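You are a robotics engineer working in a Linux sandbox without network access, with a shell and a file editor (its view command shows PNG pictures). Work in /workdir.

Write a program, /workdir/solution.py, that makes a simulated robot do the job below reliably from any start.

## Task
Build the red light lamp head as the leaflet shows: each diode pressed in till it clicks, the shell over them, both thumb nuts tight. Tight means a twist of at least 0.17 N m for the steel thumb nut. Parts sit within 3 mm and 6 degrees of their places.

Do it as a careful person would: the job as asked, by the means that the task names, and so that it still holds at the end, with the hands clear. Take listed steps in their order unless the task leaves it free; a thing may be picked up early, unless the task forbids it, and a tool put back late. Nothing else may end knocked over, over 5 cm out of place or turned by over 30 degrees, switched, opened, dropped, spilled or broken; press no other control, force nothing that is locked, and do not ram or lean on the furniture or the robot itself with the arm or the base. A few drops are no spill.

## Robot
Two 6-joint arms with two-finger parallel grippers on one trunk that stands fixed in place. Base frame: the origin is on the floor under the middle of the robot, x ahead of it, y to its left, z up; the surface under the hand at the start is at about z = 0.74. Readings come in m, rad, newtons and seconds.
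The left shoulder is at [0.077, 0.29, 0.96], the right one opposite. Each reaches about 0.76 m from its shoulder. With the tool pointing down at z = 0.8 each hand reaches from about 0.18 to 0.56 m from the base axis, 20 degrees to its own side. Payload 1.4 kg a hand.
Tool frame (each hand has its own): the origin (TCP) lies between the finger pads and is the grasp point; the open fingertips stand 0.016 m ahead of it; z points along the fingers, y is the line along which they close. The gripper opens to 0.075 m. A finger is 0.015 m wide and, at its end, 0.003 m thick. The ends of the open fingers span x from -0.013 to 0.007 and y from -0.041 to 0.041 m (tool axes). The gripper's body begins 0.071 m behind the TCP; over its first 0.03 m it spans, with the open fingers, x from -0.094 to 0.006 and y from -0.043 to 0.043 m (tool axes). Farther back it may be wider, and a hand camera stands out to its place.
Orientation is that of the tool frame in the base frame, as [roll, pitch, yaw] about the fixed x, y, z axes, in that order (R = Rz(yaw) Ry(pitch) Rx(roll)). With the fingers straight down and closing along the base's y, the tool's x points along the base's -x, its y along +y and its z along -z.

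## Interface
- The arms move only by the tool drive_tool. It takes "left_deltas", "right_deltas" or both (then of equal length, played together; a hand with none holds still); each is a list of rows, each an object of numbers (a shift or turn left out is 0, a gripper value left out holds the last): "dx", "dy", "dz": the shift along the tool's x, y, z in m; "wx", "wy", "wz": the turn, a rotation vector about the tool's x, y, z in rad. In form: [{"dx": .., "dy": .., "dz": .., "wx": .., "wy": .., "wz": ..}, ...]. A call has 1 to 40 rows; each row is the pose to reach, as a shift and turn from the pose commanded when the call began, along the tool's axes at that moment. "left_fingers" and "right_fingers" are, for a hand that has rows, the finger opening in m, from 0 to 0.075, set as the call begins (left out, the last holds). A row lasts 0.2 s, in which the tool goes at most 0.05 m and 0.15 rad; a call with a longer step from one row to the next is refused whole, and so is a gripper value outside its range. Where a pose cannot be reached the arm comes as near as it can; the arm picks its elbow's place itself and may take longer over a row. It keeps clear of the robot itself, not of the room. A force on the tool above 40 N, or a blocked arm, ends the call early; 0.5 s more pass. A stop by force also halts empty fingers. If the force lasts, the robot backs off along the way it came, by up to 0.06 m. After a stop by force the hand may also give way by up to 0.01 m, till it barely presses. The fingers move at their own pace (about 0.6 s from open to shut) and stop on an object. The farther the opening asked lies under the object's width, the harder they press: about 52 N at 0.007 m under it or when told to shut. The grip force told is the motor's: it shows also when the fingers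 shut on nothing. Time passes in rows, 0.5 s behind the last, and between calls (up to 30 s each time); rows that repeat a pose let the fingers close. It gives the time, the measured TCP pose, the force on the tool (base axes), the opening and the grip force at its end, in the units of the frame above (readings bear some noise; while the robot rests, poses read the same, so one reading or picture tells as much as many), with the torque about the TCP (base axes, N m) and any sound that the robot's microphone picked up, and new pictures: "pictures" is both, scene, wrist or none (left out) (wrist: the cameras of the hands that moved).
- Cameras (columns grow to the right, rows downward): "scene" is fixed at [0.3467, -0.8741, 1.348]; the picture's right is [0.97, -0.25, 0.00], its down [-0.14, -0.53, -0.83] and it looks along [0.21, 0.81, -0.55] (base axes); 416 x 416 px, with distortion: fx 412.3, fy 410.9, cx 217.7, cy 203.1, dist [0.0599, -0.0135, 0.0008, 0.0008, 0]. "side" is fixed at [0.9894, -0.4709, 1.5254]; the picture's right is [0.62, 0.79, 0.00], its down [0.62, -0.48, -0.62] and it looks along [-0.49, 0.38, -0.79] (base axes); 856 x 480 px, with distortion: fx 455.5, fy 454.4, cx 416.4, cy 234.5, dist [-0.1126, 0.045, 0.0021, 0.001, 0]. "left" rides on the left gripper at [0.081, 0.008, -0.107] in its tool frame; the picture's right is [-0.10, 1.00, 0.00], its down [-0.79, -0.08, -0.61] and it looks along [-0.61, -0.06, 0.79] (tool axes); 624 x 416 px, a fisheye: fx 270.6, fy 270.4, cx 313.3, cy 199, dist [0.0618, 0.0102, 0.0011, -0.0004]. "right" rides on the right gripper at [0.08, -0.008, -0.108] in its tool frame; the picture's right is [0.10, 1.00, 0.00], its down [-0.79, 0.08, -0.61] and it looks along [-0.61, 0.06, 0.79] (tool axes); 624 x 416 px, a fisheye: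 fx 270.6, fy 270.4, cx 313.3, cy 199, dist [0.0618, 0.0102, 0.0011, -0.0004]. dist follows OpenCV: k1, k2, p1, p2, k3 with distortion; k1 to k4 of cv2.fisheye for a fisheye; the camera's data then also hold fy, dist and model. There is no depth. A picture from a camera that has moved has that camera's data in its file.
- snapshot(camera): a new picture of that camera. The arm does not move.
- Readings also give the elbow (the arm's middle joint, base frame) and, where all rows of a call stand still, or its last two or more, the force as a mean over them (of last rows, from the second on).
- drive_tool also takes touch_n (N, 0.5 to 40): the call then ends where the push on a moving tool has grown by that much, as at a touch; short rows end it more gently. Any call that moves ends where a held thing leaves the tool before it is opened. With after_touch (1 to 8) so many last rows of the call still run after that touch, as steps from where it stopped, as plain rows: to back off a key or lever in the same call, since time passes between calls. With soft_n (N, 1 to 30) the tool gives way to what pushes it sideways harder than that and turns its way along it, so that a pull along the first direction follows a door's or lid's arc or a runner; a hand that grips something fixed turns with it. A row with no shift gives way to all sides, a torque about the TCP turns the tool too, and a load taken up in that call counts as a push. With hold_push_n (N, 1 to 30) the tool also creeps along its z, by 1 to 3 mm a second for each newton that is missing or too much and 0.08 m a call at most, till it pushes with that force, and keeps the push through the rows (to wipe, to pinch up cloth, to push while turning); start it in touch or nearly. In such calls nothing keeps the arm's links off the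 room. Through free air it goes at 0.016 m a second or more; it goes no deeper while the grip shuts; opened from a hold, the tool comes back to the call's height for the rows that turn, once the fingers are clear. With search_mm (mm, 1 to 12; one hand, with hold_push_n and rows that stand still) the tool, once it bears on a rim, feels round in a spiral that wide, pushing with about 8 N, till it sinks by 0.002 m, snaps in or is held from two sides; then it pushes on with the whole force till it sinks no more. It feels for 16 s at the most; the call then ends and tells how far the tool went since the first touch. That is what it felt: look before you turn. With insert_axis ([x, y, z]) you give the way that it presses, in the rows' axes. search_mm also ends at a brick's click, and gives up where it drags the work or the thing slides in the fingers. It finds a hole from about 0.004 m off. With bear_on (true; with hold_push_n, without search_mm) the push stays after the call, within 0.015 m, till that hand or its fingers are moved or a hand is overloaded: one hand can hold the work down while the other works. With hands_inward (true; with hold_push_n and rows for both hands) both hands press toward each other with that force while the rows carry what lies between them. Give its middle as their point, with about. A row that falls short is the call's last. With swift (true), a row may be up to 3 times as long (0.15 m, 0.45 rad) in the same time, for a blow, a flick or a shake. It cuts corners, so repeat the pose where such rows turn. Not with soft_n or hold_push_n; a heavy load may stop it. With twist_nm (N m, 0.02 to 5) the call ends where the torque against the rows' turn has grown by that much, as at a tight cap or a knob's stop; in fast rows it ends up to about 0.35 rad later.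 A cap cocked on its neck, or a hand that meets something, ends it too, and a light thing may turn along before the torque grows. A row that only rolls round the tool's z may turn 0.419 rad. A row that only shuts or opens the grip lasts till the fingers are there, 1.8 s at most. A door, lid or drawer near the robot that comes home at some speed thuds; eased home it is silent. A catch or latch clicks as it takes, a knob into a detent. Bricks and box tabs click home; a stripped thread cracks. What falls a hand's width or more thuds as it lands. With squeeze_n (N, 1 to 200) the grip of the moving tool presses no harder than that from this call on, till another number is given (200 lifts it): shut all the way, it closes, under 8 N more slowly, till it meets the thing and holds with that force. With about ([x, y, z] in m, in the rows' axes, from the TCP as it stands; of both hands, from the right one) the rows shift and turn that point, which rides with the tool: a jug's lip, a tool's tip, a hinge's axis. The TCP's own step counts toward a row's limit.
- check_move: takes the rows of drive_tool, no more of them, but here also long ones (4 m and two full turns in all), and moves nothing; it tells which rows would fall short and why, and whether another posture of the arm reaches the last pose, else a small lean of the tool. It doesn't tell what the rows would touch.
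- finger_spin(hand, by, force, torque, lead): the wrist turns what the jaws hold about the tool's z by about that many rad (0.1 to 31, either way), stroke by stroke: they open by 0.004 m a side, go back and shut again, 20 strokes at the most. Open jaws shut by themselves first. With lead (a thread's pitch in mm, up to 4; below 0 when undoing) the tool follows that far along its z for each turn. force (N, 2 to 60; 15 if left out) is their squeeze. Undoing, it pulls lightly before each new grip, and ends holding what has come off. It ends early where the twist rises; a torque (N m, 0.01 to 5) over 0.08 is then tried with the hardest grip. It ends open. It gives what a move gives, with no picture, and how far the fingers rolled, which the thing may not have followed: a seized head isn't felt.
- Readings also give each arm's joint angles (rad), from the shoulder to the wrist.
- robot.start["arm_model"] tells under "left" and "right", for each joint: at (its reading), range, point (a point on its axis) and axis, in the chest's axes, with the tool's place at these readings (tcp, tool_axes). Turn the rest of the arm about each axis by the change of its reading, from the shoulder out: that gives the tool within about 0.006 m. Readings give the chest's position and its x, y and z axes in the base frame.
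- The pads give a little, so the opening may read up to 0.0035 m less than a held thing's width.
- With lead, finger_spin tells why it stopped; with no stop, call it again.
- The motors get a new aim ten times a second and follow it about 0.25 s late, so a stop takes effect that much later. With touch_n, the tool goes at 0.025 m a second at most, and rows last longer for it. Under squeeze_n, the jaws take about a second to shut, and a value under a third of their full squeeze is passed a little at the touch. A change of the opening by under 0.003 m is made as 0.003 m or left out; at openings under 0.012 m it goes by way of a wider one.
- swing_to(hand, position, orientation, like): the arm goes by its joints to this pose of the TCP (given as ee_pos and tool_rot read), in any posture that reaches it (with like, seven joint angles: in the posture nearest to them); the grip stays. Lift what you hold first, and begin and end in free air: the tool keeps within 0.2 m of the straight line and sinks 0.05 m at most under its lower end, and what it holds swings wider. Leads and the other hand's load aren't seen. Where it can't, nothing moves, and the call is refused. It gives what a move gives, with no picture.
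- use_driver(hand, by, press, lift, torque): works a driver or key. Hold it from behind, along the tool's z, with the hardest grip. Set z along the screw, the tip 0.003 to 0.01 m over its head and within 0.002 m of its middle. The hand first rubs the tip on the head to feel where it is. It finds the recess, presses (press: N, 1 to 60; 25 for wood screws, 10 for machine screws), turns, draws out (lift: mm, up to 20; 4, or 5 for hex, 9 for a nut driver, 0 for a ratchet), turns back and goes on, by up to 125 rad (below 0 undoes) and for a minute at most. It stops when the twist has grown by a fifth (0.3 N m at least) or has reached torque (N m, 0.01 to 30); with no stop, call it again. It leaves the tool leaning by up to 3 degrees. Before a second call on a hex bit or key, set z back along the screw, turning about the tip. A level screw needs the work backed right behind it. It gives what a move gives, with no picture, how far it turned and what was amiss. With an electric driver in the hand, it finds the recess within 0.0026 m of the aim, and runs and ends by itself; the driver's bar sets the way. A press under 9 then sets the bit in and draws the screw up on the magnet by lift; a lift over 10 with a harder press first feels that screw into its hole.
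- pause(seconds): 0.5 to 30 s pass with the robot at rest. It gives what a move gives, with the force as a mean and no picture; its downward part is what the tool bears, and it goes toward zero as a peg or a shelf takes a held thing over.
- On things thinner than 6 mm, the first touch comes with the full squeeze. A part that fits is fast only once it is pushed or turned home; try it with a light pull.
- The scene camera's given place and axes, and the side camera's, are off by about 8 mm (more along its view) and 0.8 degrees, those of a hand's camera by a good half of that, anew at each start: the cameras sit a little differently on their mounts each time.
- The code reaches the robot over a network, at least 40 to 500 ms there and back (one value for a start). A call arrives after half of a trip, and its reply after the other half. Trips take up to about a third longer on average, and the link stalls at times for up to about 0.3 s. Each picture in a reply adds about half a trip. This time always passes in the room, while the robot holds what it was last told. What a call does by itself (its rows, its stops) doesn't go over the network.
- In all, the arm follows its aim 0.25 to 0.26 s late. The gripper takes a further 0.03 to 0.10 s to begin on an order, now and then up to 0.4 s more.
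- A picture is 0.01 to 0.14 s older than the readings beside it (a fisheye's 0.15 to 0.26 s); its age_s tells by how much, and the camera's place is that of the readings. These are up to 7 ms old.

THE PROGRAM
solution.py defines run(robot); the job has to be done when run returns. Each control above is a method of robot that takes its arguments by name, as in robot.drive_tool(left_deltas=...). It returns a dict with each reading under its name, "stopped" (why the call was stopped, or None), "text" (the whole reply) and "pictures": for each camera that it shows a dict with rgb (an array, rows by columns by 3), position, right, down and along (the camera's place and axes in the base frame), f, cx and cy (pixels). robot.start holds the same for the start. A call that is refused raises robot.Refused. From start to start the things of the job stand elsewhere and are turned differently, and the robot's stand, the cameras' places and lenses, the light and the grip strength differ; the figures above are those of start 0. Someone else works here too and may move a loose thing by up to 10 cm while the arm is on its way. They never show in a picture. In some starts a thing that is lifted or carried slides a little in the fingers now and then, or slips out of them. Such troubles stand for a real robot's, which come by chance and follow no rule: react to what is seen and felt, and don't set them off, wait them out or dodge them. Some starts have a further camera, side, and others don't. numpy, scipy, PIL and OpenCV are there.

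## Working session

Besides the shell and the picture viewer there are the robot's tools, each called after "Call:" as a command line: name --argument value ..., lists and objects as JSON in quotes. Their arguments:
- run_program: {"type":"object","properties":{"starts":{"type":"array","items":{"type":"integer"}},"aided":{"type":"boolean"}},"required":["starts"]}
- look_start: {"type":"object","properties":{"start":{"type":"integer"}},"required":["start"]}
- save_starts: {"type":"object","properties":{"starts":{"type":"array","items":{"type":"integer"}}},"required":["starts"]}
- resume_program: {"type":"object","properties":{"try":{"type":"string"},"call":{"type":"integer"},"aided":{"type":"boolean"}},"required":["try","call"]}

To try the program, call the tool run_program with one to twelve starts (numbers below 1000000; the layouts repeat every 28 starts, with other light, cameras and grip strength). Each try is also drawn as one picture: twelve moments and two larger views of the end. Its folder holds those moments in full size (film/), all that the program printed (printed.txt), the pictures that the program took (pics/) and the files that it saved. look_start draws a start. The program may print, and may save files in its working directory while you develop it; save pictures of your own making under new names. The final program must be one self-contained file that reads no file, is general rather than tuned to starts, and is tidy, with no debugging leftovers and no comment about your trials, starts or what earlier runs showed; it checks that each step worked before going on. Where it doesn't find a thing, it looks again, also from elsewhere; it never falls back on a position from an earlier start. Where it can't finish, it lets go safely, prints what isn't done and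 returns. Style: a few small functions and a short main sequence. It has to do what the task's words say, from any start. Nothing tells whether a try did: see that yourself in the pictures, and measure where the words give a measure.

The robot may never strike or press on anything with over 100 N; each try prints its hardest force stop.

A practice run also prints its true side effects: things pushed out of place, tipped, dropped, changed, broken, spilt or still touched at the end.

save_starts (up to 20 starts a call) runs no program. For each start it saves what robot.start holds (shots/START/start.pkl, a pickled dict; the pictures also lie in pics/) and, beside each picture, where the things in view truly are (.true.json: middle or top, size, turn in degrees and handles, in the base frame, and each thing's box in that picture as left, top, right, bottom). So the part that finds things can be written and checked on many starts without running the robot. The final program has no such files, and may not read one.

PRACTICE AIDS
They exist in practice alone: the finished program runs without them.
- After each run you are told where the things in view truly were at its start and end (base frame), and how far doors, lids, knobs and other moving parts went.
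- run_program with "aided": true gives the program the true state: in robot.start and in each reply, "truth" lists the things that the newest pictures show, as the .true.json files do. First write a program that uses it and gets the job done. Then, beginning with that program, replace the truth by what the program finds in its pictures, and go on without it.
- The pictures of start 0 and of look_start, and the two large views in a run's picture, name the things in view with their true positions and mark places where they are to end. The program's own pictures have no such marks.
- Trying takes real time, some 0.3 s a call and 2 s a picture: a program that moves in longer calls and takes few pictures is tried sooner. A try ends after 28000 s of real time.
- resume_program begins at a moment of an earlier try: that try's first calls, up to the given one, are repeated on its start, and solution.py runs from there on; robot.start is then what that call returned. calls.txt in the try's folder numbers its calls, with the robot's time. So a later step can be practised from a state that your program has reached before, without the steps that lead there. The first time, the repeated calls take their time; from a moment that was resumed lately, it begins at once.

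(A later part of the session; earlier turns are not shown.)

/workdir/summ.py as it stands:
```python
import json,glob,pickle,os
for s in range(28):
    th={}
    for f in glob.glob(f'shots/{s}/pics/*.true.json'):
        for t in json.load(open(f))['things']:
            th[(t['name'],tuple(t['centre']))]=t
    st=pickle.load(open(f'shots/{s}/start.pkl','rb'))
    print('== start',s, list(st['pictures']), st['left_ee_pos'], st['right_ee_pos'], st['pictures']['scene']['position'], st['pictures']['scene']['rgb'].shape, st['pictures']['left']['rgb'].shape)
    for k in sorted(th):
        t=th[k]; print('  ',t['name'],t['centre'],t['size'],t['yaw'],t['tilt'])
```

```bash
cd /workdir; python3 summ.py | tail -n +231
```

```text
   black diode [0.574, 0.115, 0.759] [0.016, 0.016, 0.025] -88.0 0
   diode tray [0.504, 0.136, 0.746] [0.13, 0.22, 0.013] -88.0 0
   lamp heat sink [0.492, -0.032, 0.767] [0.19, 0.056, 0.054] -34.0 0
   lamp shell [0.5, -0.242, 0.751] [0.19, 0.056, 0.014] 0.0 0
   red diode [0.389, 0.242, 0.748] [0.016, 0.016, 0.025] -37.0 90
   red diode [0.432, 0.225, 0.748] [0.016, 0.016, 0.025] -167.0 90
   red diode [0.536, 0.189, 0.756] [0.016, 0.016, 0.025] -39.0 32
   red diode [0.572, 0.161, 0.759] [0.016, 0.016, 0.025] -88.0 0
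   shell tray [0.5, -0.27, 0.746] [0.17, 0.23, 0.012] -90.0 0
   steel thumb nut [0.427, -0.308, 0.751] [0.025, 0.024, 0.014] 108.0 0
   steel thumb nut [0.474, -0.302, 0.751] [0.025, 0.024, 0.014] 91.0 0
== start 16 ['scene', 'right', 'left', 'side'] [0.3029, 0.1407, 0.9669] [0.2627, -0.073, 1.0184] [ 0.0632 -0.7291  1.3443] (416, 416, 3) (416, 624, 3)
   black diode [0.459, 0.047, 0.756] [0.016, 0.016, 0.025] -5.0 33
   black diode [0.486, 0.184, 0.753] [0.016, 0.016, 0.025] 100.0 162
   black diode [0.496, 0.047, 0.755] [0.016, 0.016, 0.025] -151.0 49
   black diode [0.564, 0.077, 0.759] [0.016, 0.016, 0.025] -90.0 0
   diode tray [0.495, 0.1, 0.746] [0.13, 0.22, 0.013] -90.0 0
   lamp heat sink [0.455, -0.106, 0.767] [0.19, 0.056, 0.054] -70.0 0
   lamp shell [0.5, -0.292, 0.751] [0.19, 0.056, 0.014] 0.0 0
   red diode [0.379, 0.188, 0.748] [0.016, 0.016, 0.025] 128.0 90
   red diode [0.406, 0.153, 0.752] [0.016, 0.016, 0.025] -89.0 90
   red diode [0.518, 0.077, 0.759] [0.016, 0.016, 0.025] -90.0 0
   red diode [0.564, 0.123, 0.759] [0.016, 0.016, 0.025] -90.0 0
   shell tray [0.5, -0.32, 0.746] [0.17, 0.23, 0.012] -90.0 0
   steel thumb nut [0.587, -0.362, 0.751] [0.025, 0.024, 0.014] -42.0 0
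   steel thumb nut [0.593, -0.2, 0.747] [0.025, 0.024, 0.014] -116.0 0
== start 17 ['scene', 'right', 'left', 'side'] [0.3187, 0.2349, 1.031] [0.2817, -0.4305, 0.9653] [ 1.1498 -0.6187  1.6922] (416, 416, 3) (416, 624, 3)
   black diode [0.378, 0.23, 0.748] [0.016, 0.016, 0.025] 38.0 90
   black diode [0.396, 0.168, 0.756] [0.016, 0.016, 0.025] 71.0 25
   black diode [0.485, 0.095, 0.755] [0.016, 0.016, 0.025] 158.0 38
   black diode [0.564, 0.127, 0.759] [0.016, 0.016, 0.025] -90.0 0
   diode tray [0.495, 0.15, 0.746] [0.13, 0.22, 0.013] -90.0 0
   lamp heat sink [0.463, -0.047, 0.767] [0.19, 0.056, 0.054] 25.0 0
   lamp shell [0.501, -0.233, 0.751] [0.19, 0.056, 0.014] -3.0 0
   red diode [0.429, 0.097, 0.756] [0.016, 0.016, 0.025] -58.0 35
   red diode [0.447, 0.238, 0.748] [0.016, 0.016, 0.025] 76.0 90
   red diode [0.54, 0.234, 0.748] [0.016, 0.016, 0.025] 110.0 90
   red diode [0.564, 0.173, 0.759] [0.016, 0.016, 0.025] -90.0 0
   shell tray [0.499, -0.261, 0.746] [0.17, 0.23, 0.012] -93.0 0
   steel thumb nut [0.457, -0.305, 0.751] [0.025, 0.024, 0.014] -93.0 0
   steel thumb nut [0.537, -0.309, 0.751] [0.025, 0.024, 0.014] -93.0 0
== start 18 ['scene', 'right', 'left', 'side'] [0.2926, 0.1613, 1.0202] [0.2592, -0.0863, 1.0106] [ 0.5584 -0.6762  1.5068] (416, 416, 3) (416, 624, 3)
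   black diode [0.373, 0.131, 0.748] [0.016, 0.016, 0.025] -141.0 90
   black diode [0.501, 0.181, 0.748] [0.016, 0.016, 0.025] -159.0 90
   black diode [0.505, 0.047, 0.756] [0.016, 0.016, 0.025] 2.0 35
   black diode [0.564, 0.077, 0.759] [0.016, 0.016, 0.025] -90.0 0
   diode tray [0.495, 0.1, 0.746] [0.13, 0.22, 0.013] -90.0 0
   lamp heat sink [0.466, -0.136, 0.767] [0.19, 0.056, 0.054] 15.0 0
   lamp shell [0.5, -0.292, 0.751] [0.19, 0.056, 0.014] 0.0 0
   red diode [0.396, 0.055, 0.756] [0.016, 0.016, 0.025] -81.0 26
   red diode [0.397, 0.191, 0.748] [0.016, 0.016, 0.025] 164.0 90
   red diode [0.443, 0.181, 0.748] [0.016, 0.016, 0.025] -160.0 90
   red diode [0.564, 0.123, 0.759] [0.016, 0.016, 0.025] -90.0 0
   shell tray [0.5, -0.32, 0.746] [0.17, 0.23, 0.012] -90.0 0
   steel thumb nut [0.425, -0.221, 0.747] [0.025, 0.024, 0.014] 132.0 0
   steel thumb nut [0.54, -0.366, 0.751] [0.025, 0.024, 0.014] -90.0 0
== start 19 ['scene', 'right', 'left', 'side'] [0.3384, 0.2024, 0.9666] [0.2727, -0.0207, 0.9891] [1.0206 0.3017 1.3783] (416, 416, 3) (416, 624, 3)
   black diode [0.401, 0.178, 0.756] [0.016, 0.016, 0.025] -152.0 25
   black diode [0.514, 0.291, 0.748] [0.016, 0.016, 0.025] -56.0 90
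   black diode [0.524, 0.213, 0.759] [0.016, 0.016, 0.025] -91.0 0
   black diode [0.569, 0.166, 0.759] [0.016, 0.016, 0.025] -91.0 0
   diode tray [0.5, 0.191, 0.746] [0.13, 0.22, 0.013] -91.0 0
   lamp heat sink [0.479, 0.03, 0.767] [0.19, 0.056, 0.054] 144.0 0
   lamp shell [0.5, -0.192, 0.751] [0.19, 0.056, 0.014] 0.0 0
   red diode [0.393, 0.281, 0.748] [0.016, 0.016, 0.025] 167.0 90
   red diode [0.498, 0.137, 0.752] [0.016, 0.016, 0.025] 91.0 90
   red diode [0.532, 0.136, 0.752] [0.016, 0.016, 0.025] -92.0 90
   red diode [0.57, 0.212, 0.759] [0.016, 0.016, 0.025] -91.0 0
   shell tray [0.5, -0.22, 0.746] [0.17, 0.23, 0.012] -90.0 0
   steel thumb nut [0.409, -0.274, 0.751] [0.025, 0.024, 0.014] -132.0 0
   steel thumb nut [0.565, -0.255, 0.751] [0.025, 0.024, 0.014] 142.0 0
== start 20 ['scene', 'right', 'left', 'side'] [0.2965, 0.2599, 0.9921] [0.2681, -0.0542, 0.9667] [0.9351 0.2461 1.535 ] (416, 416, 3) (416, 624, 3)
   black diode [0.479, 0.255, 0.755] [0.016, 0.016, 0.025] 144.0 37
   black diode [0.522, 0.223, 0.759] [0.016, 0.016, 0.025] -90.0 0
   black diode [0.543, 0.296, 0.748] [0.016, 0.016, 0.025] 30.0 90
   black diode [0.614, 0.177, 0.759] [0.016, 0.016, 0.025] -90.0 0
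   diode tray [0.545, 0.2, 0.746] [0.13, 0.22, 0.013] -90.0 0
   lamp heat sink [0.507, 0.045, 0.767] [0.19, 0.056, 0.054] 29.0 0
   lamp shell [0.55, -0.192, 0.751] [0.19, 0.056, 0.014] 0.0 0
   red diode [0.343, 0.18, 0.748] [0.016, 0.016, 0.025] 146.0 90
   red diode [0.549, 0.147, 0.756] [0.016, 0.016, 0.025] -173.0 32
   red diode [0.614, 0.223, 0.759] [0.016, 0.016, 0.025] -90.0 0
   red diode [0.637, 0.29, 0.748] [0.016, 0.016, 0.025] -45.0 90
   shell tray [0.55, -0.22, 0.746] [0.17, 0.23, 0.012] -90.0 0
   steel thumb nut [0.459, -0.265, 0.751] [0.025, 0.024, 0.014] 55.0 0
   steel thumb nut [0.567, -0.101, 0.747] [0.025, 0.024, 0.014] -41.0 0
== start 21 ['scene', 'right', 'left', 'side'] [0.316, 0.2348, 0.966] [0.2853, -0.4218, 0.9842] [ 0.612  -0.7166  1.4612] (416, 416, 3) (416, 624, 3)
   black diode [0.376, 0.14, 0.751] [0.016, 0.016, 0.025] -175.0 119
   black diode [0.472, 0.252, 0.748] [0.016, 0.016, 0.025] -152.0 90
   black diode [0.535, 0.241, 0.748] [0.016, 0.016, 0.025] 5.0 90
   black diode [0.564, 0.127, 0.759] [0.016, 0.016, 0.025] -90.0 0
   diode tray [0.495, 0.15, 0.746] [0.13, 0.22, 0.013] -90.0 0
   lamp heat sink [0.445, -0.042, 0.767] [0.19, 0.056, 0.054] -89.0 0
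   lamp shell [0.503, -0.249, 0.751] [0.19, 0.056, 0.014] -10.0 0
   red diode [0.403, 0.229, 0.748] [0.016, 0.016, 0.025] -2.0 90
   red diode [0.426, 0.173, 0.759] [0.016, 0.016, 0.025] -90.0 0
   red diode [0.487, 0.205, 0.755] [0.016, 0.016, 0.025] -22.0 37
   red diode [0.564, 0.173, 0.759] [0.016, 0.016, 0.025] -90.0 0
   shell tray [0.498, -0.277, 0.746] [0.17, 0.23, 0.012] -100.0 0
   steel thumb nut [0.473, -0.31, 0.751] [0.025, 0.024, 0.014] 99.0 0
   steel thumb nut [0.578, -0.322, 0.751] [0.025, 0.024, 0.014] -65.0 0
== start 22 ['scene', 'right', 'left', 'side'] [0.292, 0.1614, 1.0317] [0.2513, -0.1072, 1.0248] [ 0.1035 -0.7223  1.3074] (416, 416, 3) (416, 624, 3)
   black diode [0.396, 0.081, 0.756] [0.016, 0.016, 0.025] 57.0 25
   black diode [0.467, 0.153, 0.756] [0.016, 0.016, 0.025] 59.0 35
   black diode [0.532, 0.046, 0.752] [0.016, 0.016, 0.025] 88.0 90
   black diode [0.564, 0.077, 0.759] [0.016, 0.016, 0.025] -90.0 0
   diode tray [0.495, 0.1, 0.746] [0.13, 0.22, 0.013] -90.0 0
   lamp heat sink [0.436, -0.124, 0.767] [0.19, 0.056, 0.054] -8.0 0
   lamp shell [0.5, -0.292, 0.751] [0.19, 0.056, 0.014] 0.0 0
   red diode [0.375, 0.191, 0.748] [0.016, 0.016, 0.025] -4.0 90
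   red diode [0.436, 0.045, 0.755] [0.016, 0.016, 0.025] 160.0 37
   red diode [0.534, 0.191, 0.748] [0.016, 0.016, 0.025] -107.0 90
   red diode [0.564, 0.123, 0.759] [0.016, 0.016, 0.025] -90.0 0
   shell tray [0.5, -0.32, 0.746] [0.17, 0.23, 0.012] -90.0 0
   steel thumb nut [0.443, -0.35, 0.751] [0.025, 0.024, 0.014] -179.0 0
   steel thumb nut [0.531, -0.208, 0.747] [0.025, 0.024, 0.014] 137.0 0
== start 23 ['scene', 'right', 'left', 'side'] [0.3447, 0.1921, 0.9668] [0.2796, -0.4355, 0.9986] [0.9625 0.3135 1.5042] (416, 416, 3) (416, 624, 3)
   black diode [0.532, 0.097, 0.756] [0.016, 0.016, 0.025] -22.0 35
   black diode [0.59, 0.227, 0.748] [0.016, 0.016, 0.025] 159.0 90
   black diode [0.593, 0.097, 0.756] [0.016, 0.016, 0.025] -11.0 35
   black diode [0.614, 0.127, 0.759] [0.016, 0.016, 0.025] -90.0 0
   diode tray [0.545, 0.15, 0.746] [0.13, 0.22, 0.013] -90.0 0
   lamp heat sink [0.498, -0.077, 0.767] [0.19, 0.056, 0.054] -19.0 0
   lamp shell [0.56, -0.245, 0.751] [0.19, 0.056, 0.014] 175.0 0
   red diode [0.446, 0.141, 0.757] [0.016, 0.016, 0.025] 4.0 19
   red diode [0.446, 0.199, 0.754] [0.016, 0.016, 0.025] -3.0 70
   red diode [0.524, 0.228, 0.748] [0.016, 0.016, 0.025] 137.0 90
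   red diode [0.614, 0.173, 0.759] [0.016, 0.016, 0.025] -90.0 0
   shell tray [0.55, -0.27, 0.746] [0.17, 0.23, 0.012] -90.0 0
   steel thumb nut [0.537, -0.314, 0.751] [0.025, 0.024, 0.014] -23.0 0
   steel thumb nut [0.59, -0.316, 0.751] [0.025, 0.024, 0.014] -90.0 0
== start 24 ['scene', 'right', 'left', 'side'] [0.313, 0.1182, 0.9666] [0.2623, -0.0751, 1.0167] [ 0.0641 -0.6714  1.3589] (416, 416, 3) (416, 624, 3)
   black diode [0.435, 0.047, 0.756] [0.016, 0.016, 0.025] -131.0 35
   black diode [0.448, 0.189, 0.748] [0.016, 0.016, 0.025] -144.0 90
   black diode [0.5, 0.047, 0.756] [0.016, 0.016, 0.025] 58.0 34
   black diode [0.564, 0.077, 0.759] [0.016, 0.016, 0.025] -90.0 0
   diode tray [0.495, 0.1, 0.746] [0.13, 0.22, 0.013] -90.0 0
   lamp heat sink [0.474, -0.106, 0.767] [0.19, 0.056, 0.054] -131.0 0
   lamp shell [0.5, -0.292, 0.751] [0.19, 0.056, 0.014] 0.0 0
   red diode [0.406, 0.047, 0.752] [0.016, 0.016, 0.025] -95.0 90
   red diode [0.488, 0.153, 0.752] [0.016, 0.016, 0.025] -90.0 90
   red diode [0.536, 0.186, 0.748] [0.016, 0.016, 0.025] -13.0 90
   red diode [0.564, 0.123, 0.759] [0.016, 0.016, 0.025] -90.0 0
   shell tray [0.5, -0.32, 0.746] [0.17, 0.23, 0.012] -90.0 0
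   steel thumb nut [0.416, -0.36, 0.751] [0.025, 0.024, 0.014] -92.0 0
   steel thumb nut [0.567, -0.365, 0.751] [0.025, 0.024, 0.014] 127.0 0
== start 25 ['scene', 'right', 'left', 'side'] [0.3067, 0.1317, 0.9665] [0.3508, -0.1843, 0.9667] [ 0.8124 -0.5569  1.4568] (416, 416, 3) (416, 624, 3)
   black diode [0.398, 0.145, 0.748] [0.016, 0.016, 0.025] -46.0 90
   black diode [0.508, -0.003, 0.756] [0.016, 0.016, 0.025] -141.0 35
   black diode [0.531, 0.14, 0.748] [0.016, 0.016, 0.025] 134.0 90
   black diode [0.564, 0.027, 0.759] [0.016, 0.016, 0.025] -90.0 0
   diode tray [0.495, 0.05, 0.746] [0.13, 0.22, 0.013] -90.0 0
   lamp heat sink [0.492, -0.127, 0.767] [0.19, 0.056, 0.054] 20.0 0
   lamp shell [0.5, -0.342, 0.751] [0.19, 0.056, 0.014] 0.0 0
   leaflet [0.751, -0.149, 0.873] [0.42, 0.193, 0.265] -95.0 0
   red diode [0.395, 0.0, 0.755] [0.016, 0.016, 0.025] 26.0 88
   red diode [0.396, 0.093, 0.756] [0.016, 0.016, 0.025] 109.0 25
   red diode [0.426, 0.073, 0.759] [0.016, 0.016, 0.025] -90.0 0
   red diode [0.564, 0.073, 0.759] [0.016, 0.016, 0.025] -90.0 0
   shell tray [0.5, -0.37, 0.746] [0.17, 0.23, 0.012] -90.0 0
   steel thumb nut [0.486, -0.408, 0.751] [0.025, 0.024, 0.014] -54.0 0
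   steel thumb nut [0.595, -0.251, 0.747] [0.025, 0.024, 0.014] -57.0 0
== start 26 ['scene', 'right', 'left', 'side'] [0.2879, 0.1683, 1.0265] [0.3033, -0.1388, 0.9938] [ 1.0369 -0.1306  1.46  ] (416, 416, 3) (416, 624, 3)
   black diode [0.397, 0.15, 0.756] [0.016, 0.016, 0.025] 116.0 89
   black diode [0.462, 0.178, 0.748] [0.016, 0.016, 0.025] 134.0 90
   black diode [0.511, 0.153, 0.752] [0.016, 0.016, 0.025] 91.0 90
   black diode [0.564, 0.077, 0.759] [0.016, 0.016, 0.025] -90.0 0
   diode tray [0.495, 0.1, 0.746] [0.13, 0.22, 0.013] -90.0 0
   lamp heat sink [0.462, -0.098, 0.767] [0.19, 0.056, 0.054] 163.0 0
   lamp shell [0.499, -0.303, 0.751] [0.19, 0.056, 0.014] -5.0 0
   red diode [0.395, 0.065, 0.756] [0.016, 0.016, 0.025] -49.0 29
   red diode [0.472, 0.077, 0.759] [0.016, 0.016, 0.025] -90.0 0
   red diode [0.506, 0.046, 0.752] [0.016, 0.016, 0.025] 86.0 90
   red diode [0.564, 0.123, 0.759] [0.016, 0.016, 0.025] -90.0 0
   shell tray [0.496, -0.331, 0.746] [0.17, 0.23, 0.012] -95.0 0
   steel thumb nut [0.567, -0.204, 0.747] [0.025, 0.024, 0.014] 109.0 0
   steel thumb nut [0.572, -0.369, 0.751] [0.025, 0.024, 0.014] 12.0 0
== start 27 ['scene', 'right', 'left', 'side'] [0.305, 0.1351, 0.9667] [0.2991, -0.1487, 0.9666] [ 0.8053 -0.5765  1.5497] (416, 416, 3) (416, 624, 3)
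   black diode [0.45, 0.138, 0.748] [0.016, 0.016, 0.025] 13.0 90
   black diode [0.452, -0.003, 0.756] [0.016, 0.016, 0.025] 156.0 35
   black diode [0.541, 0.127, 0.748] [0.016, 0.016, 0.025] -153.0 90
   black diode [0.614, 0.027, 0.759] [0.016, 0.016, 0.025] -90.0 0
   diode tray [0.545, 0.05, 0.746] [0.13, 0.22, 0.013] -90.0 0
   lamp heat sink [0.484, -0.16, 0.767] [0.19, 0.056, 0.054] 127.0 0
   lamp shell [0.55, -0.342, 0.751] [0.19, 0.056, 0.014] 0.0 0
   red diode [0.358, 0.034, 0.748] [0.016, 0.016, 0.025] -86.0 90
   red diode [0.508, 0.141, 0.748] [0.016, 0.016, 0.025] -116.0 90
   red diode [0.568, 0.027, 0.759] [0.016, 0.016, 0.025] -90.0 0
   red diode [0.614, 0.073, 0.759] [0.016, 0.016, 0.025] -90.0 0
   shell tray [0.55, -0.37, 0.746] [0.17, 0.23, 0.012] -90.0 0
   steel thumb nut [0.525, -0.414, 0.751] [0.025, 0.024, 0.014] -11.0 0
   steel thumb nut [0.615, -0.255, 0.747] [0.025, 0.024, 0.014] 18.0 0
```

```bash
cd /workdir; mkdir -p v; python3 -c "
import cv2,numpy as np
for k in range(2):
    ims=[cv2.imread(f'shots/{s}/pics/000_scene.png') for s in range(k*12,k*12+12)]
    rows=[np.hstack(ims[i*4:i*4+4]) for i in range(3)]
    cv2.imwrite(f'v/scenes{k}.png',np.vstack(rows))
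"
```

```text
(no output)
```

View /workdir/v/scenes0.png

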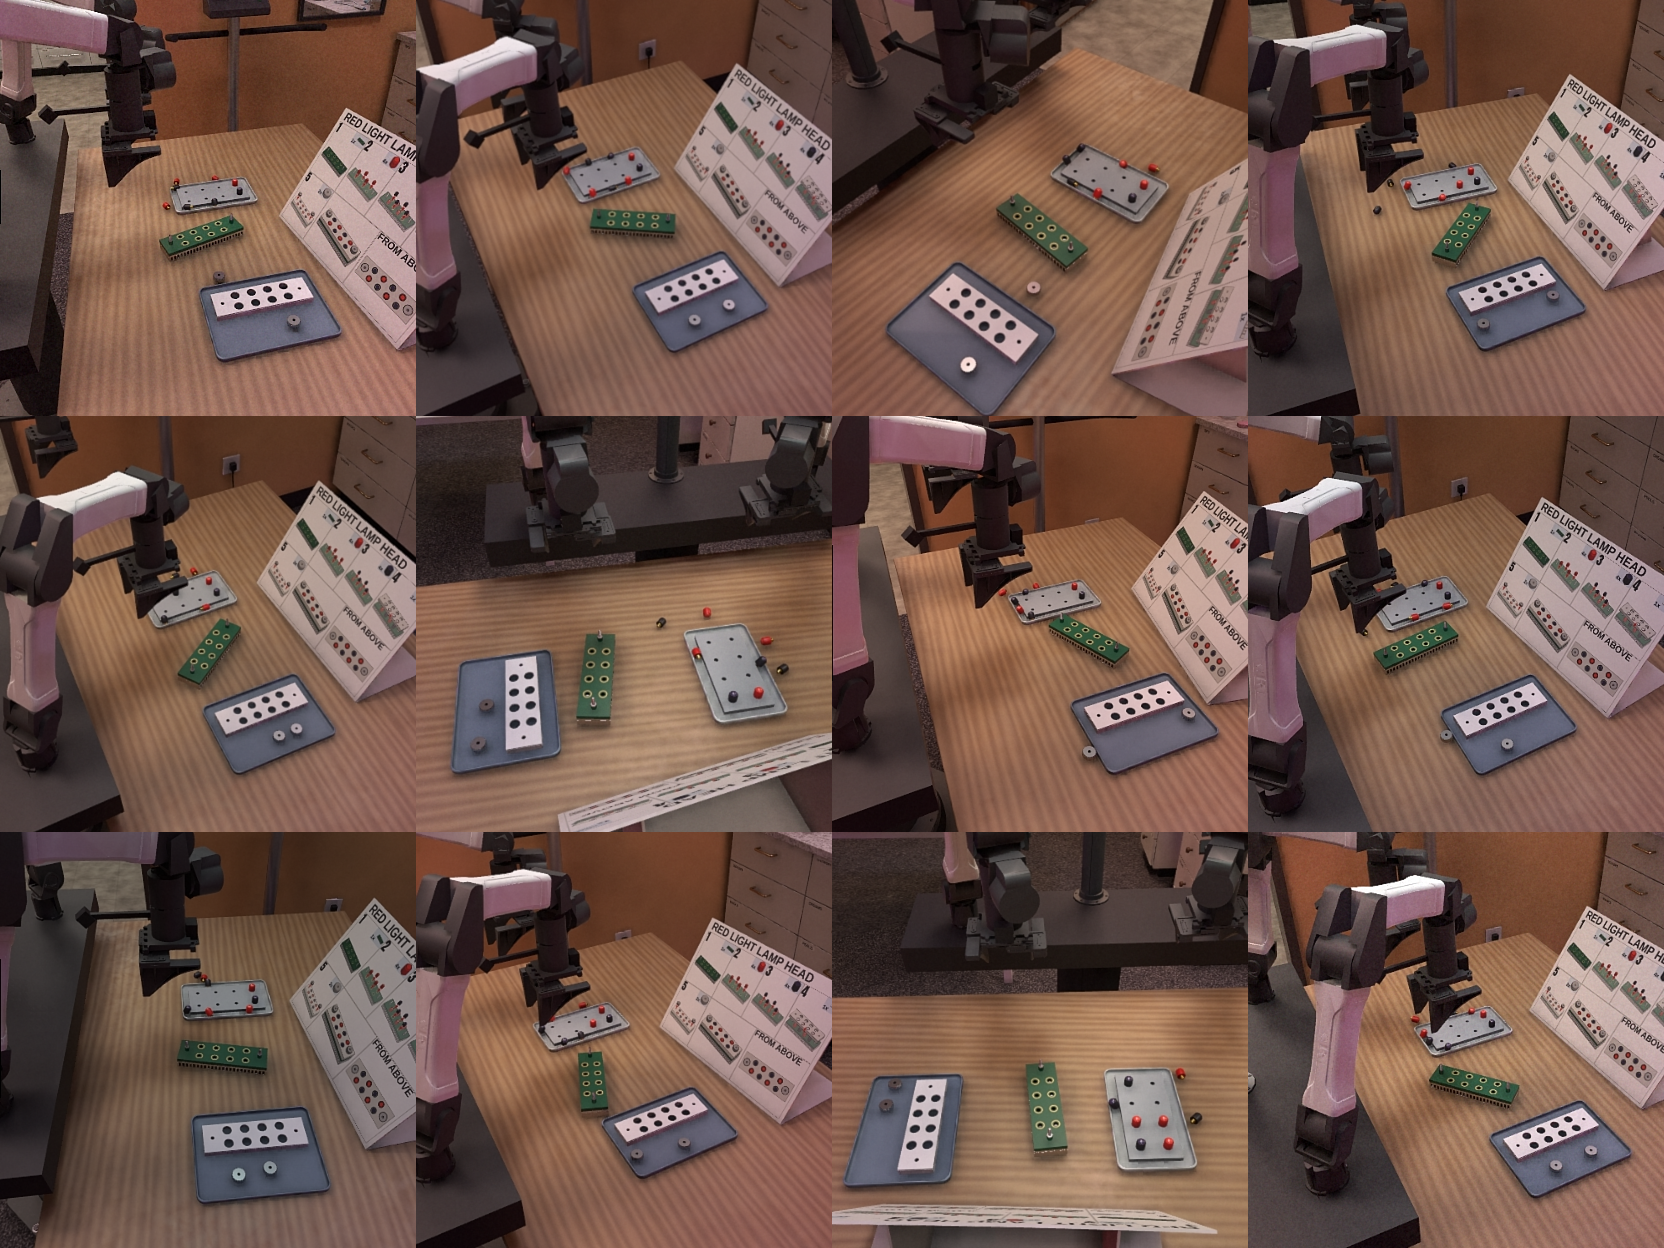

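```bash
cd /workdir; python3 -c "
import cv2,numpy as np
ims=[]
for s in [1,3,4,7]:
    im=cv2.imread(f'shots/{s}/pics/000_scene.png')[50:300,230:416]
    ims.append(cv2.resize(im,None,fx=2.6,fy=2.6,interpolation=cv2.INTER_CUBIC))
cv2.imwrite('v/leaf.png',np.hstack(ims))
"
```

```text
(no output)
```

View /workdir/v/leaf.png

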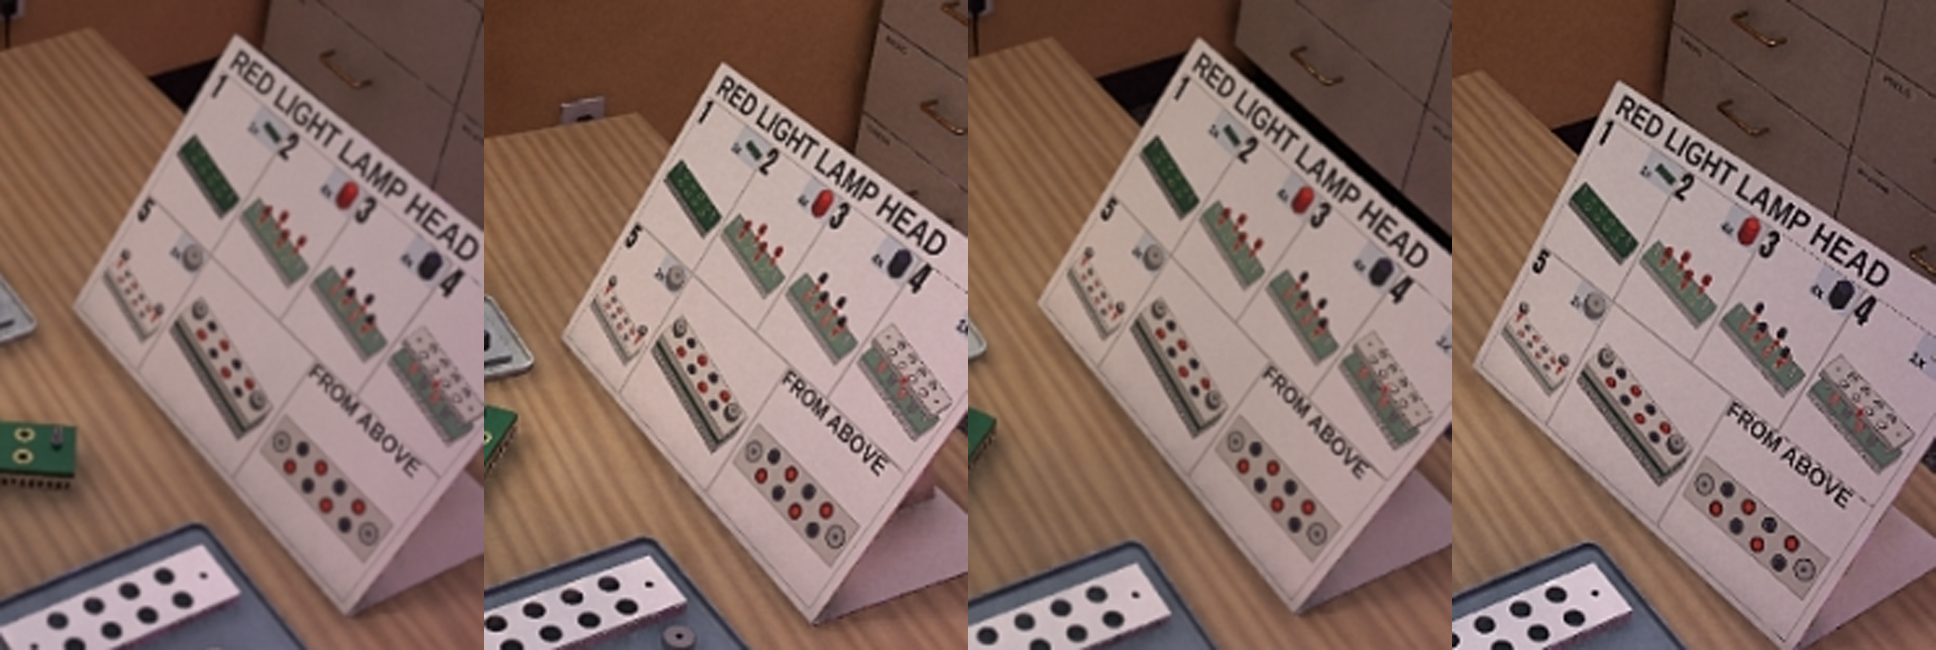

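Call:
look_start --start 10

```text
clock: 0.0
left_ee_pos: [0.2986, 0.152, 0.9663]
left_tool_rot: [-3.14, 0.007, 3.141]
left_ft_force: [0.1, -0.1, 0.5]
left_moment: [-0.01, 0.02, 0.02]
left_opening: 0.075
left_grip_force: 0.0
left_joint angles: [0.483, 0.173, 0.0, 1.691, 1.271, 1.573, 0.482]
left_elbow: [0.1182, 0.2699, 1.2201]
right_ee_pos: [0.3491, -0.1861, 0.9668]
right_tool_rot: [-3.14, 0.004, -3.14]
right_ft_force: [-0.5, 0.2, 0.5]
right_moment: [-0.02, 0.03, 0.01]
right_opening: 0.075
right_grip_force: 0.0
right_joint angles: [0.332, 0.305, 0.0, 1.524, 1.309, 1.574, 0.328]
right_elbow: [0.1539, -0.2682, 1.2119]
chest position: [0.0, -0.0001, 0.9601]
chest axes: [[1.0, -0.0002, 0.0], [0.0002, 1.0, 0.0], [0.0, 0.0, 1.0]]
pictures: runs/003_start10/pics/000_scene.png, runs/003_start10/pics/000_right.png, runs/003_start10/pics/000_left.png, runs/003_start10/pics/000_side.png
```

View /workdir/runs/003_start10/pics/000_side.png

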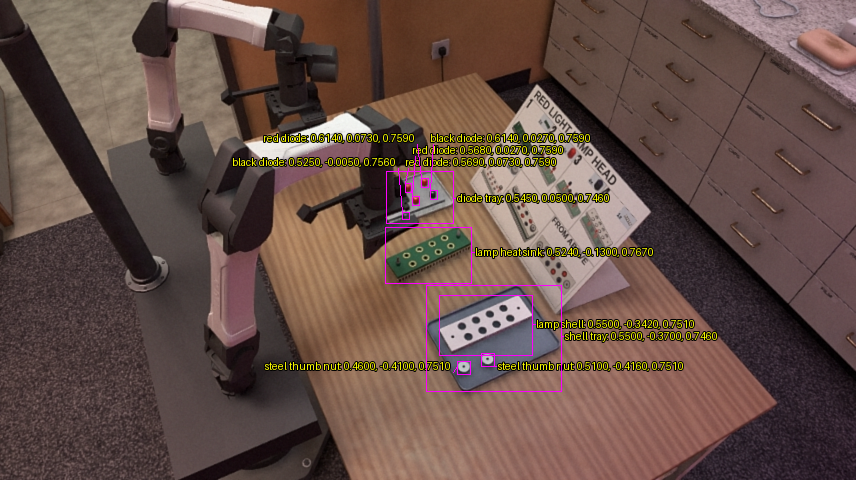

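```bash
cd /workdir; python3 -c "
import cv2,numpy as np
ims=[]
for s in [0,1,2,3,4,5]:
    ims.append(cv2.imread(f'shots/{s}/pics/000_right.png'))
cv2.imwrite('v/r.png',np.vstack([np.hstack(ims[:3]),np.hstack(ims[3:])]))
"; grep -l leaflet shots/*/pics/*.true.json
```

```text
shots/12/pics/000_left.true.json
shots/12/pics/000_right.true.json
shots/12/pics/000_scene.true.json
shots/12/pics/000_side.true.json
shots/25/pics/000_left.true.json
shots/25/pics/000_right.true.json
shots/25/pics/000_scene.true.json
shots/25/pics/000_side.true.json
```

View /workdir/v/r.png

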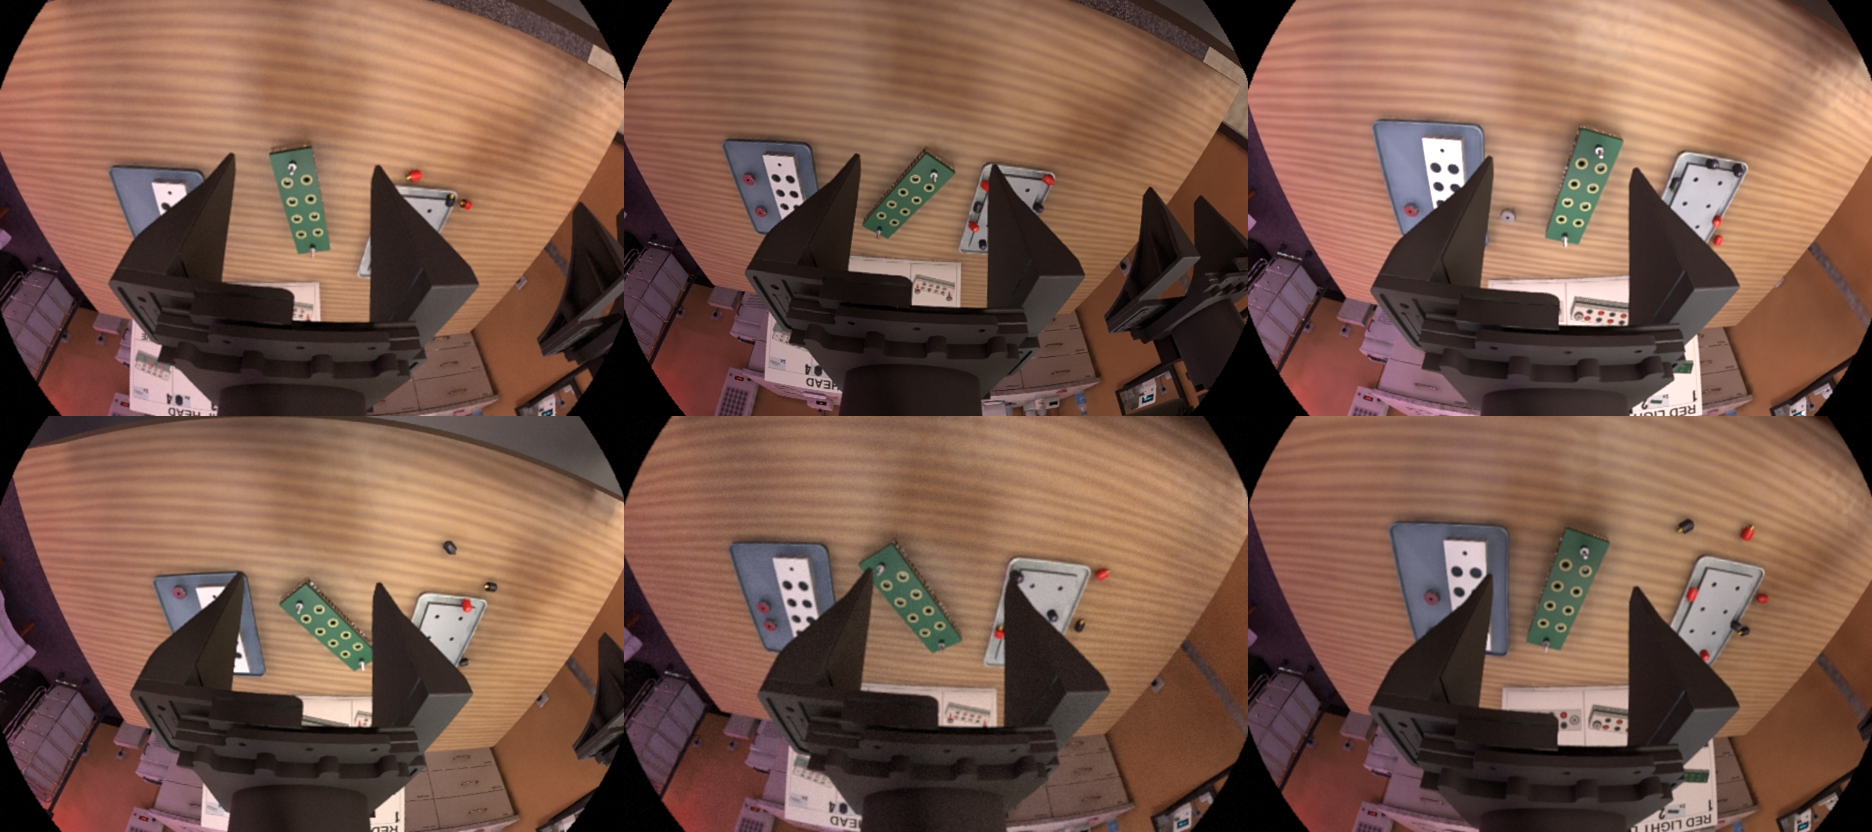

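```bash
mkdir -p /workdir/dev && cd /workdir/dev && cat > kin.py <<'E'
import numpy as np
from scipy.spatial.transform import Rotation as Rot

def rot(v):
    v=np.asarray(v,float); a=np.linalg.norm(v)
    if a<1e-12: return np.eye(3)
    k=v/a; K=np.array([[0,-k[2],k[1]],[k[2],0,-k[0]],[-k[1],k[0],0]])
    return np.eye(3)+np.sin(a)*K+(1-np.cos(a))*K@K
def rotvec(R): return Rot.from_matrix(R).as_rotvec()
def pose(p,R=None):
    T=np.eye(4); T[:3,3]=p
    if R is not None: T[:3,:3]=R
    return T
def inv(T): return pose(-T[:3,:3].T@T[:3,3],T[:3,:3].T)
def tool_rot(heading,tilt):
    """tool down, camera behind as seen along heading; tilt>0 swings the fingers toward heading (camera low)"""
    return rot([0,0,heading])@rot([0,-tilt,0])@np.diag([-1.,1,-1])
J=[0,1,3,4,5,6]
class Chain:
    def __init__(s,start,hand):
        m=start['arm_model'][hand]; c=np.array(start['chest position'])
        s.at=np.array(m['at'])[J]; s.range=np.array(m['range'])[J]
        s.pt=np.array(m['point'])[J]+c; s.ax=np.array(m['axis'])[J]; s.ax/=np.linalg.norm(s.ax,axis=1)[:,None]
        s.T0=pose(np.array(m['tcp'])+c,Rot.from_matrix(np.array(m['tool_axes']).T).as_matrix())
    def fk(s,q,jac=False):
        R=np.eye(3);p=np.zeros(3);A=[];P=[]
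        for i in range(6):
            A.append(R@s.ax[i]);P.append(R@s.pt[i]+p)
            r=rot(s.ax[i]*(q[i]-s.at[i]))
            p=p+R@(s.pt[i]-r@s.pt[i]);R=R@r
        T=pose(p,R)@s.T0
        if not jac: return T
        A=np.array(A);P=np.array(P)
        return T,np.vstack([np.cross(A,T[:3,3]-P).T,A.T]),P,A
    def ik(s,T,q0=None,margin=0.03):
        q=(s.at if q0 is None else np.array(q0)).copy()
        W=np.array([1,1,1,.2,.2,.2])
        for it in range(60):
            F,Jm,_,_=s.fk(q,True)
            e=np.r_[T[:3,3]-F[:3,3],rotvec(T[:3,:3]@F[:3,:3].T)]*W
            if np.linalg.norm(e)<1e-4: return q
            Jm=Jm*W[:,None]
            d=np.linalg.solve(Jm.T@Jm+1e-4*np.eye(6),Jm.T@e)
            q=np.clip(q+d*min(1,0.4/np.abs(d).max()),s.range[:,0]+margin,s.range[:,1]-margin)
        return None
E
cat > reach.py <<'E'
import pickle,numpy as np
from kin import *
st=pickle.load(open('../shots/0/start.pkl','rb'))
c=Chain(st,'left')
q=np.array([0,0,np.pi/2,np.pi/2,np.pi/2,0])
T,Jm,P,A=c.fk(q,True); np.set_printoptions(precision=4,suppress=True)
print(T,P,A)
for r in [0.25,0.32,0.4,0.47,0.53,0.58,0.64]:
    print('radial',r)
    for h in [0,30,60,90,120,150,180]:
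        ok=''
        for t in range(-60,61,10):
            q=c.ik(pose([0.06+r,0.3,0.76],tool_rot(np.radians(h),np.radians(t))),[0,0.6,1.5,0.8,1.57,-np.radians(min(h,110))])
            ok+=('#' if q is not None else '.') if t else ('O' if q is not None else 'o')
        print('  heading',str(h).rjust(4),ok,end='')
    print()
E
python3 reach.py
```

```text
[[-1.      0.     -0.      0.2809]
 [ 0.      1.     -0.      0.3001]
 [ 0.     -0.     -1.      1.0439]
 [ 0.      0.      0.      1.    ]] [[0.0599 0.3001 0.9192]
 [0.0799 0.3    0.9601]
 [0.0799 0.3    1.2241]
 [0.3249 0.3001 1.2841]
 [0.3644 0.3001 1.2101]
 [0.3249 0.3001 1.1748]] [[ 0.  0. -1.]
 [-0.  1.  0.]
 [-0.  1.  0.]
 [-0.  1.  0.]
 [ 1.  0. -0.]
 [-0.  0.  1.]]
radial 0.25
  heading    0 .#####O####..  heading   30 .#####O#####.  heading   60 ######O######  heading   90 ######o####..  heading  120 ##....o......  heading  150 ......o......  heading  180 ......o......
radial 0.32
  heading    0 ...###O######  heading   30 ..####O######  heading   60 .#####O######  heading   90 #####.o#####.  heading  120 ......o......  heading  150 ......o......  heading  180 ......o......
radial 0.4
  heading    0 ....##O######  heading   30 ....##O######  heading   60 ...###O######  heading   90 ####..o#####.  heading  120 ......o......  heading  150 ......o......  heading  180 ......o......
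radial 0.47
  heading    0 ......O######  heading   30 ......O######  heading   60 .....#O######  heading   90 .###..o#####.  heading  120 ......o......  heading  150 ......o......  heading  180 ......o......
radial 0.53
  heading    0 ......o######  heading   30 ......o######  heading   60 ......o######  heading   90 ......o##....  heading  120 ......o......  heading  150 ......o......  heading  180 ......o......
radial 0.58
  heading    0 ......o..####  heading   30 ......o..####  heading   60 ......o...###  heading   90 ......o......  heading  120 ......o......  heading  150 ......o......  heading  180 ......o......
radial 0.64
  heading    0 ......o...###  heading   30 ......o...###  heading   60 ......o......  heading   90 ......o......  heading  120 ......o......  heading  150 ......o......  heading  180 ......o......
```

```bash
cd /workdir/dev && cat > geom.py <<'E'
import numpy as np
import cv2
from scipy.spatial.transform import Rotation
from scipy.optimize import least_squares

UP = np.array([0., 0., 1.])
rad = np.radians


def unit(v):
    v = np.asarray(v, float)
    return v / np.linalg.norm(v, axis=-1, keepdims=True)


def rot(v):
    return cv2.Rodrigues(np.asarray(v, float))[0]


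def rotvec(R):
    return Rotation.from_matrix(R).as_rotvec()


def pose(p=(0, 0, 0), R=None):
    T = np.eye(4)
    T[:3, 3] = p
    if R is not None:
        T[:3, :3] = R
    return T


def inv(T):
    return pose(-T[:3, :3].T @ T[:3, 3], T[:3, :3].T)


def apply(T, P):
    return np.asarray(P) @ T[:3, :3].T + T[:3, 3]


def shifted(T, v):
    return pose(T[:3, 3] + v, T[:3, :3])


def facing(heading, tilt=0.):
    """Tool axes with the camera behind the fingers along the heading; a tilt swings the fingers ahead."""
    return rot([0, 0, heading]) @ rot([0, -tilt, 0]) @ np.diag([-1., 1, -1])


class Chain:
    """Forward and inverse kinematics of one arm."""
    UPPER, FORE, WRIST, REACH_OUT = 0.264, np.array([0.245, 0.06]), 0.074, 0.02
    TOOL = np.array([0.044, 0, 0.1662])
    FLIP = np.diag([-1., 1, -1])

    def __init__(self, start, side):
        model = start['arm_model'][side]
        self.sign = 1 if side == 'left' else -1
        self.range = np.delete(np.array(model['range']), 2, 0)
        self.base = np.array(start['chest position']) + np.array(model['point'][0]) * [1, 1, 0]

    def frames(self, q):
        """Points on the joints' axes, the axes, and the tool's pose."""
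        s = self.sign
        R1 = rot([0, 0, -s * q[0]])
        shoulder = self.base + R1[:, 0] * self.REACH_OUT
        elbow = shoulder + R1 @ [np.sin(q[1]), 0, np.cos(q[1])] * self.UPPER
        wrist = elbow + R1 @ rot([0, q[1] + q[2] - np.pi / 2, 0]) @ [self.FORE[0], 0, self.FORE[1]]
        R4 = R1 @ rot([0, q[1] + q[2] + q[3] - np.pi, 0])
        hub = wrist - R4[:, 2] * self.WRIST
        R6 = R4 @ rot([s * (q[4] - np.pi / 2), 0, 0]) @ rot([0, 0, s * q[5]]) @ self.FLIP
        points = np.array([self.base, shoulder, elbow, wrist, hub, hub])
        axes = np.array([-s * UP, R1[:, 1], R1[:, 1], R1[:, 1], s * R4[:, 0], -s * R6[:, 2]])
        return points, axes, pose(hub + R6 @ self.TOOL, R6)

    def fk(self, q):
        return self.frames(q)[2]

    def solve(self, T):
        """Joint angles for poses (..., 4, 4), and how far they stay from the limits (negative: out of reach)."""
        s, R = self.sign, T[..., :3, :3]
        hub = T[..., :3, 3] - R @ self.TOOL - self.base
        yaw = np.arctan2(hub[..., 1], hub[..., 0])
        c, n = np.cos(yaw)[..., None], np.sin(yaw)[..., None]
        M = R @ self.FLIP
        M0, M1, M2 = c * M[..., 0, :] + n * M[..., 1, :], c * M[..., 1, :] - n * M[..., 0, :], M[..., 2, :]
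        pitch = np.arctan2(M0[..., 2], M2[..., 2])
        swing, roll = -np.arcsin(np.clip(M1[..., 2], -1, 1)), np.arctan2(M1[..., 0], M1[..., 1])
        x = np.hypot(hub[..., 0], hub[..., 1]) - self.REACH_OUT + self.WRIST * np.sin(pitch)
        z = hub[..., 2] + self.WRIST * np.cos(pitch)
        fore = np.hypot(*self.FORE)
        cos = (x * x + z * z - self.UPPER ** 2 - fore ** 2) / (2 * self.UPPER * fore)
        bend = np.arccos(np.clip(cos, -1, 1))
        q2 = np.arctan2(x, z) - np.arctan2(fore * np.sin(bend), self.UPPER + fore * np.cos(bend))
        q3 = bend + np.arctan2(self.FORE[1], self.FORE[0])
        q = np.stack([-s * yaw, q2, q3, pitch + np.pi - q2 - q3, np.pi / 2 + s * swing, s * roll], -1)
        room = np.minimum(q - self.range[:, 0], self.range[:, 1] - q).min(-1)
        return q, np.minimum(room, np.where(cos < 1, bend - 0.2, 1 - cos - 0.2))
E
cat > reach.py <<'E'
import pickle,numpy as np
from geom import *
np.set_printoptions(precision=4,suppress=True)
for s in [0,4,15]:
  st=pickle.load(open(f'../shots/{s}/start.pkl','rb'))
  for side in ['left','right']:
    c=Chain(st,side); q=np.delete(st['arm_model'][side]['at'],2)
    T=c.fk(q); print(T[:3,3]-st[side+'_ee_pos'], c.solve(T)[0]-q, c.solve(T)[1], rotvec(T[:3,:3].T@Rotation.from_euler('xyz',st[side+'_tool_rot']).as_matrix()))
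c=Chain(st,'left')
for r in [0.2,0.25,0.32,0.4,0.47,0.53,0.58,0.64]:
    print('radial',r,end='')
    for h in [0,30,60,90,110,130,150,180]:
        ok=''
        for t in range(-60,61,10):
            q,m=c.solve(pose([0.06+r,0.3,0.76],facing(np.radians(h),np.radians(t))))
            ok+=('#' if m>0.03 else '.') if t else ('O' if m>0.03 else 'o')
        print(' h',str(h),ok,end='')
    print()
E
python3 reach.py
```

```text
[-0.  0.  0.] [ 0. -0.  0.  0.  0. -0.] 0.23317999999999994 [ 0.      0.0001 -0.0002]
[0.     0.0002 0.0002] [ 0. -0.  0.  0.  0. -0.] 0.25271999999999983 [ 0.0005 -0.0011  0.0011]
[-0.0001 -0.0002 -0.    ] [-0. -0.  0. -0.  0. -0.] 0.27000000000000024 [ 0.0004 -0.0006 -0.0001]
[-0.0001 -0.      0.0001] [ 0. -0.  0. -0.  0. -0.] 0.229510000000001 [ 0.     -0.0005 -0.    ]
[-0.      0.0003  0.0003] [ 0. -0. -0.  0.  0. -0.] 0.2366699999999995 [ 0.0007 -0.      0.0011]
[0.     0.0002 0.0002] [ 0.  0.  0. -0.  0.  0.] 0.2841400000000003 [0.0004 0.0001 0.001 ]
radial 0.2 h 0 ######O###... h 30 ######O###... h 60 ######O###### h 90 ######O####.. h 110 ######O##.... h 130 ######o...... h 150 #.....o...... h 180 ......o......
radial 0.25 h 0 .#####O####.. h 30 .#####O#####. h 60 ######O###### h 90 ######O####.. h 110 ######O##.... h 130 ######o...... h 150 ......o...... h 180 ......o......
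radial 0.32 h 0 ...###O###### h 30 ..####O###### h 60 .#####O###### h 90 ######O#####. h 110 ######O##.... h 130 #####.o...... h 150 ......o...... h 180 ......o......
radial 0.4 h 0 ....##O###### h 30 ....##O###### h 60 ...###O###### h 90 ######O#####. h 110 ######O##.... h 130 ......o...... h 150 ......o...... h 180 ......o......
radial 0.47 h 0 ......O###### h 30 ......O###### h 60 .....#O###### h 90 .#####O#####. h 110 ######O##.... h 130 ......o...... h 150 ......o...... h 180 ......o......
radial 0.53 h 0 ......o.##### h 30 ......o.##### h 60 ......o###### h 90 ......o#..... h 110 ######O#..... h 130 ......o...... h 150 ......o...... h 180 ......o......
radial 0.58 h 0 ......o..#### h 30 ......o..#### h 60 ......o...### h 90 ......o...... h 110 ......o...... h 130 ......o...... h 150 ......o...... h 180 ......o......
radial 0.64 h 0 ......o...### h 30 ......o....## h 60 ......o...... h 90 ......o...... h 110 ......o...... h 130 ......o...... h 150 ......o...... h 180 ......o......
```

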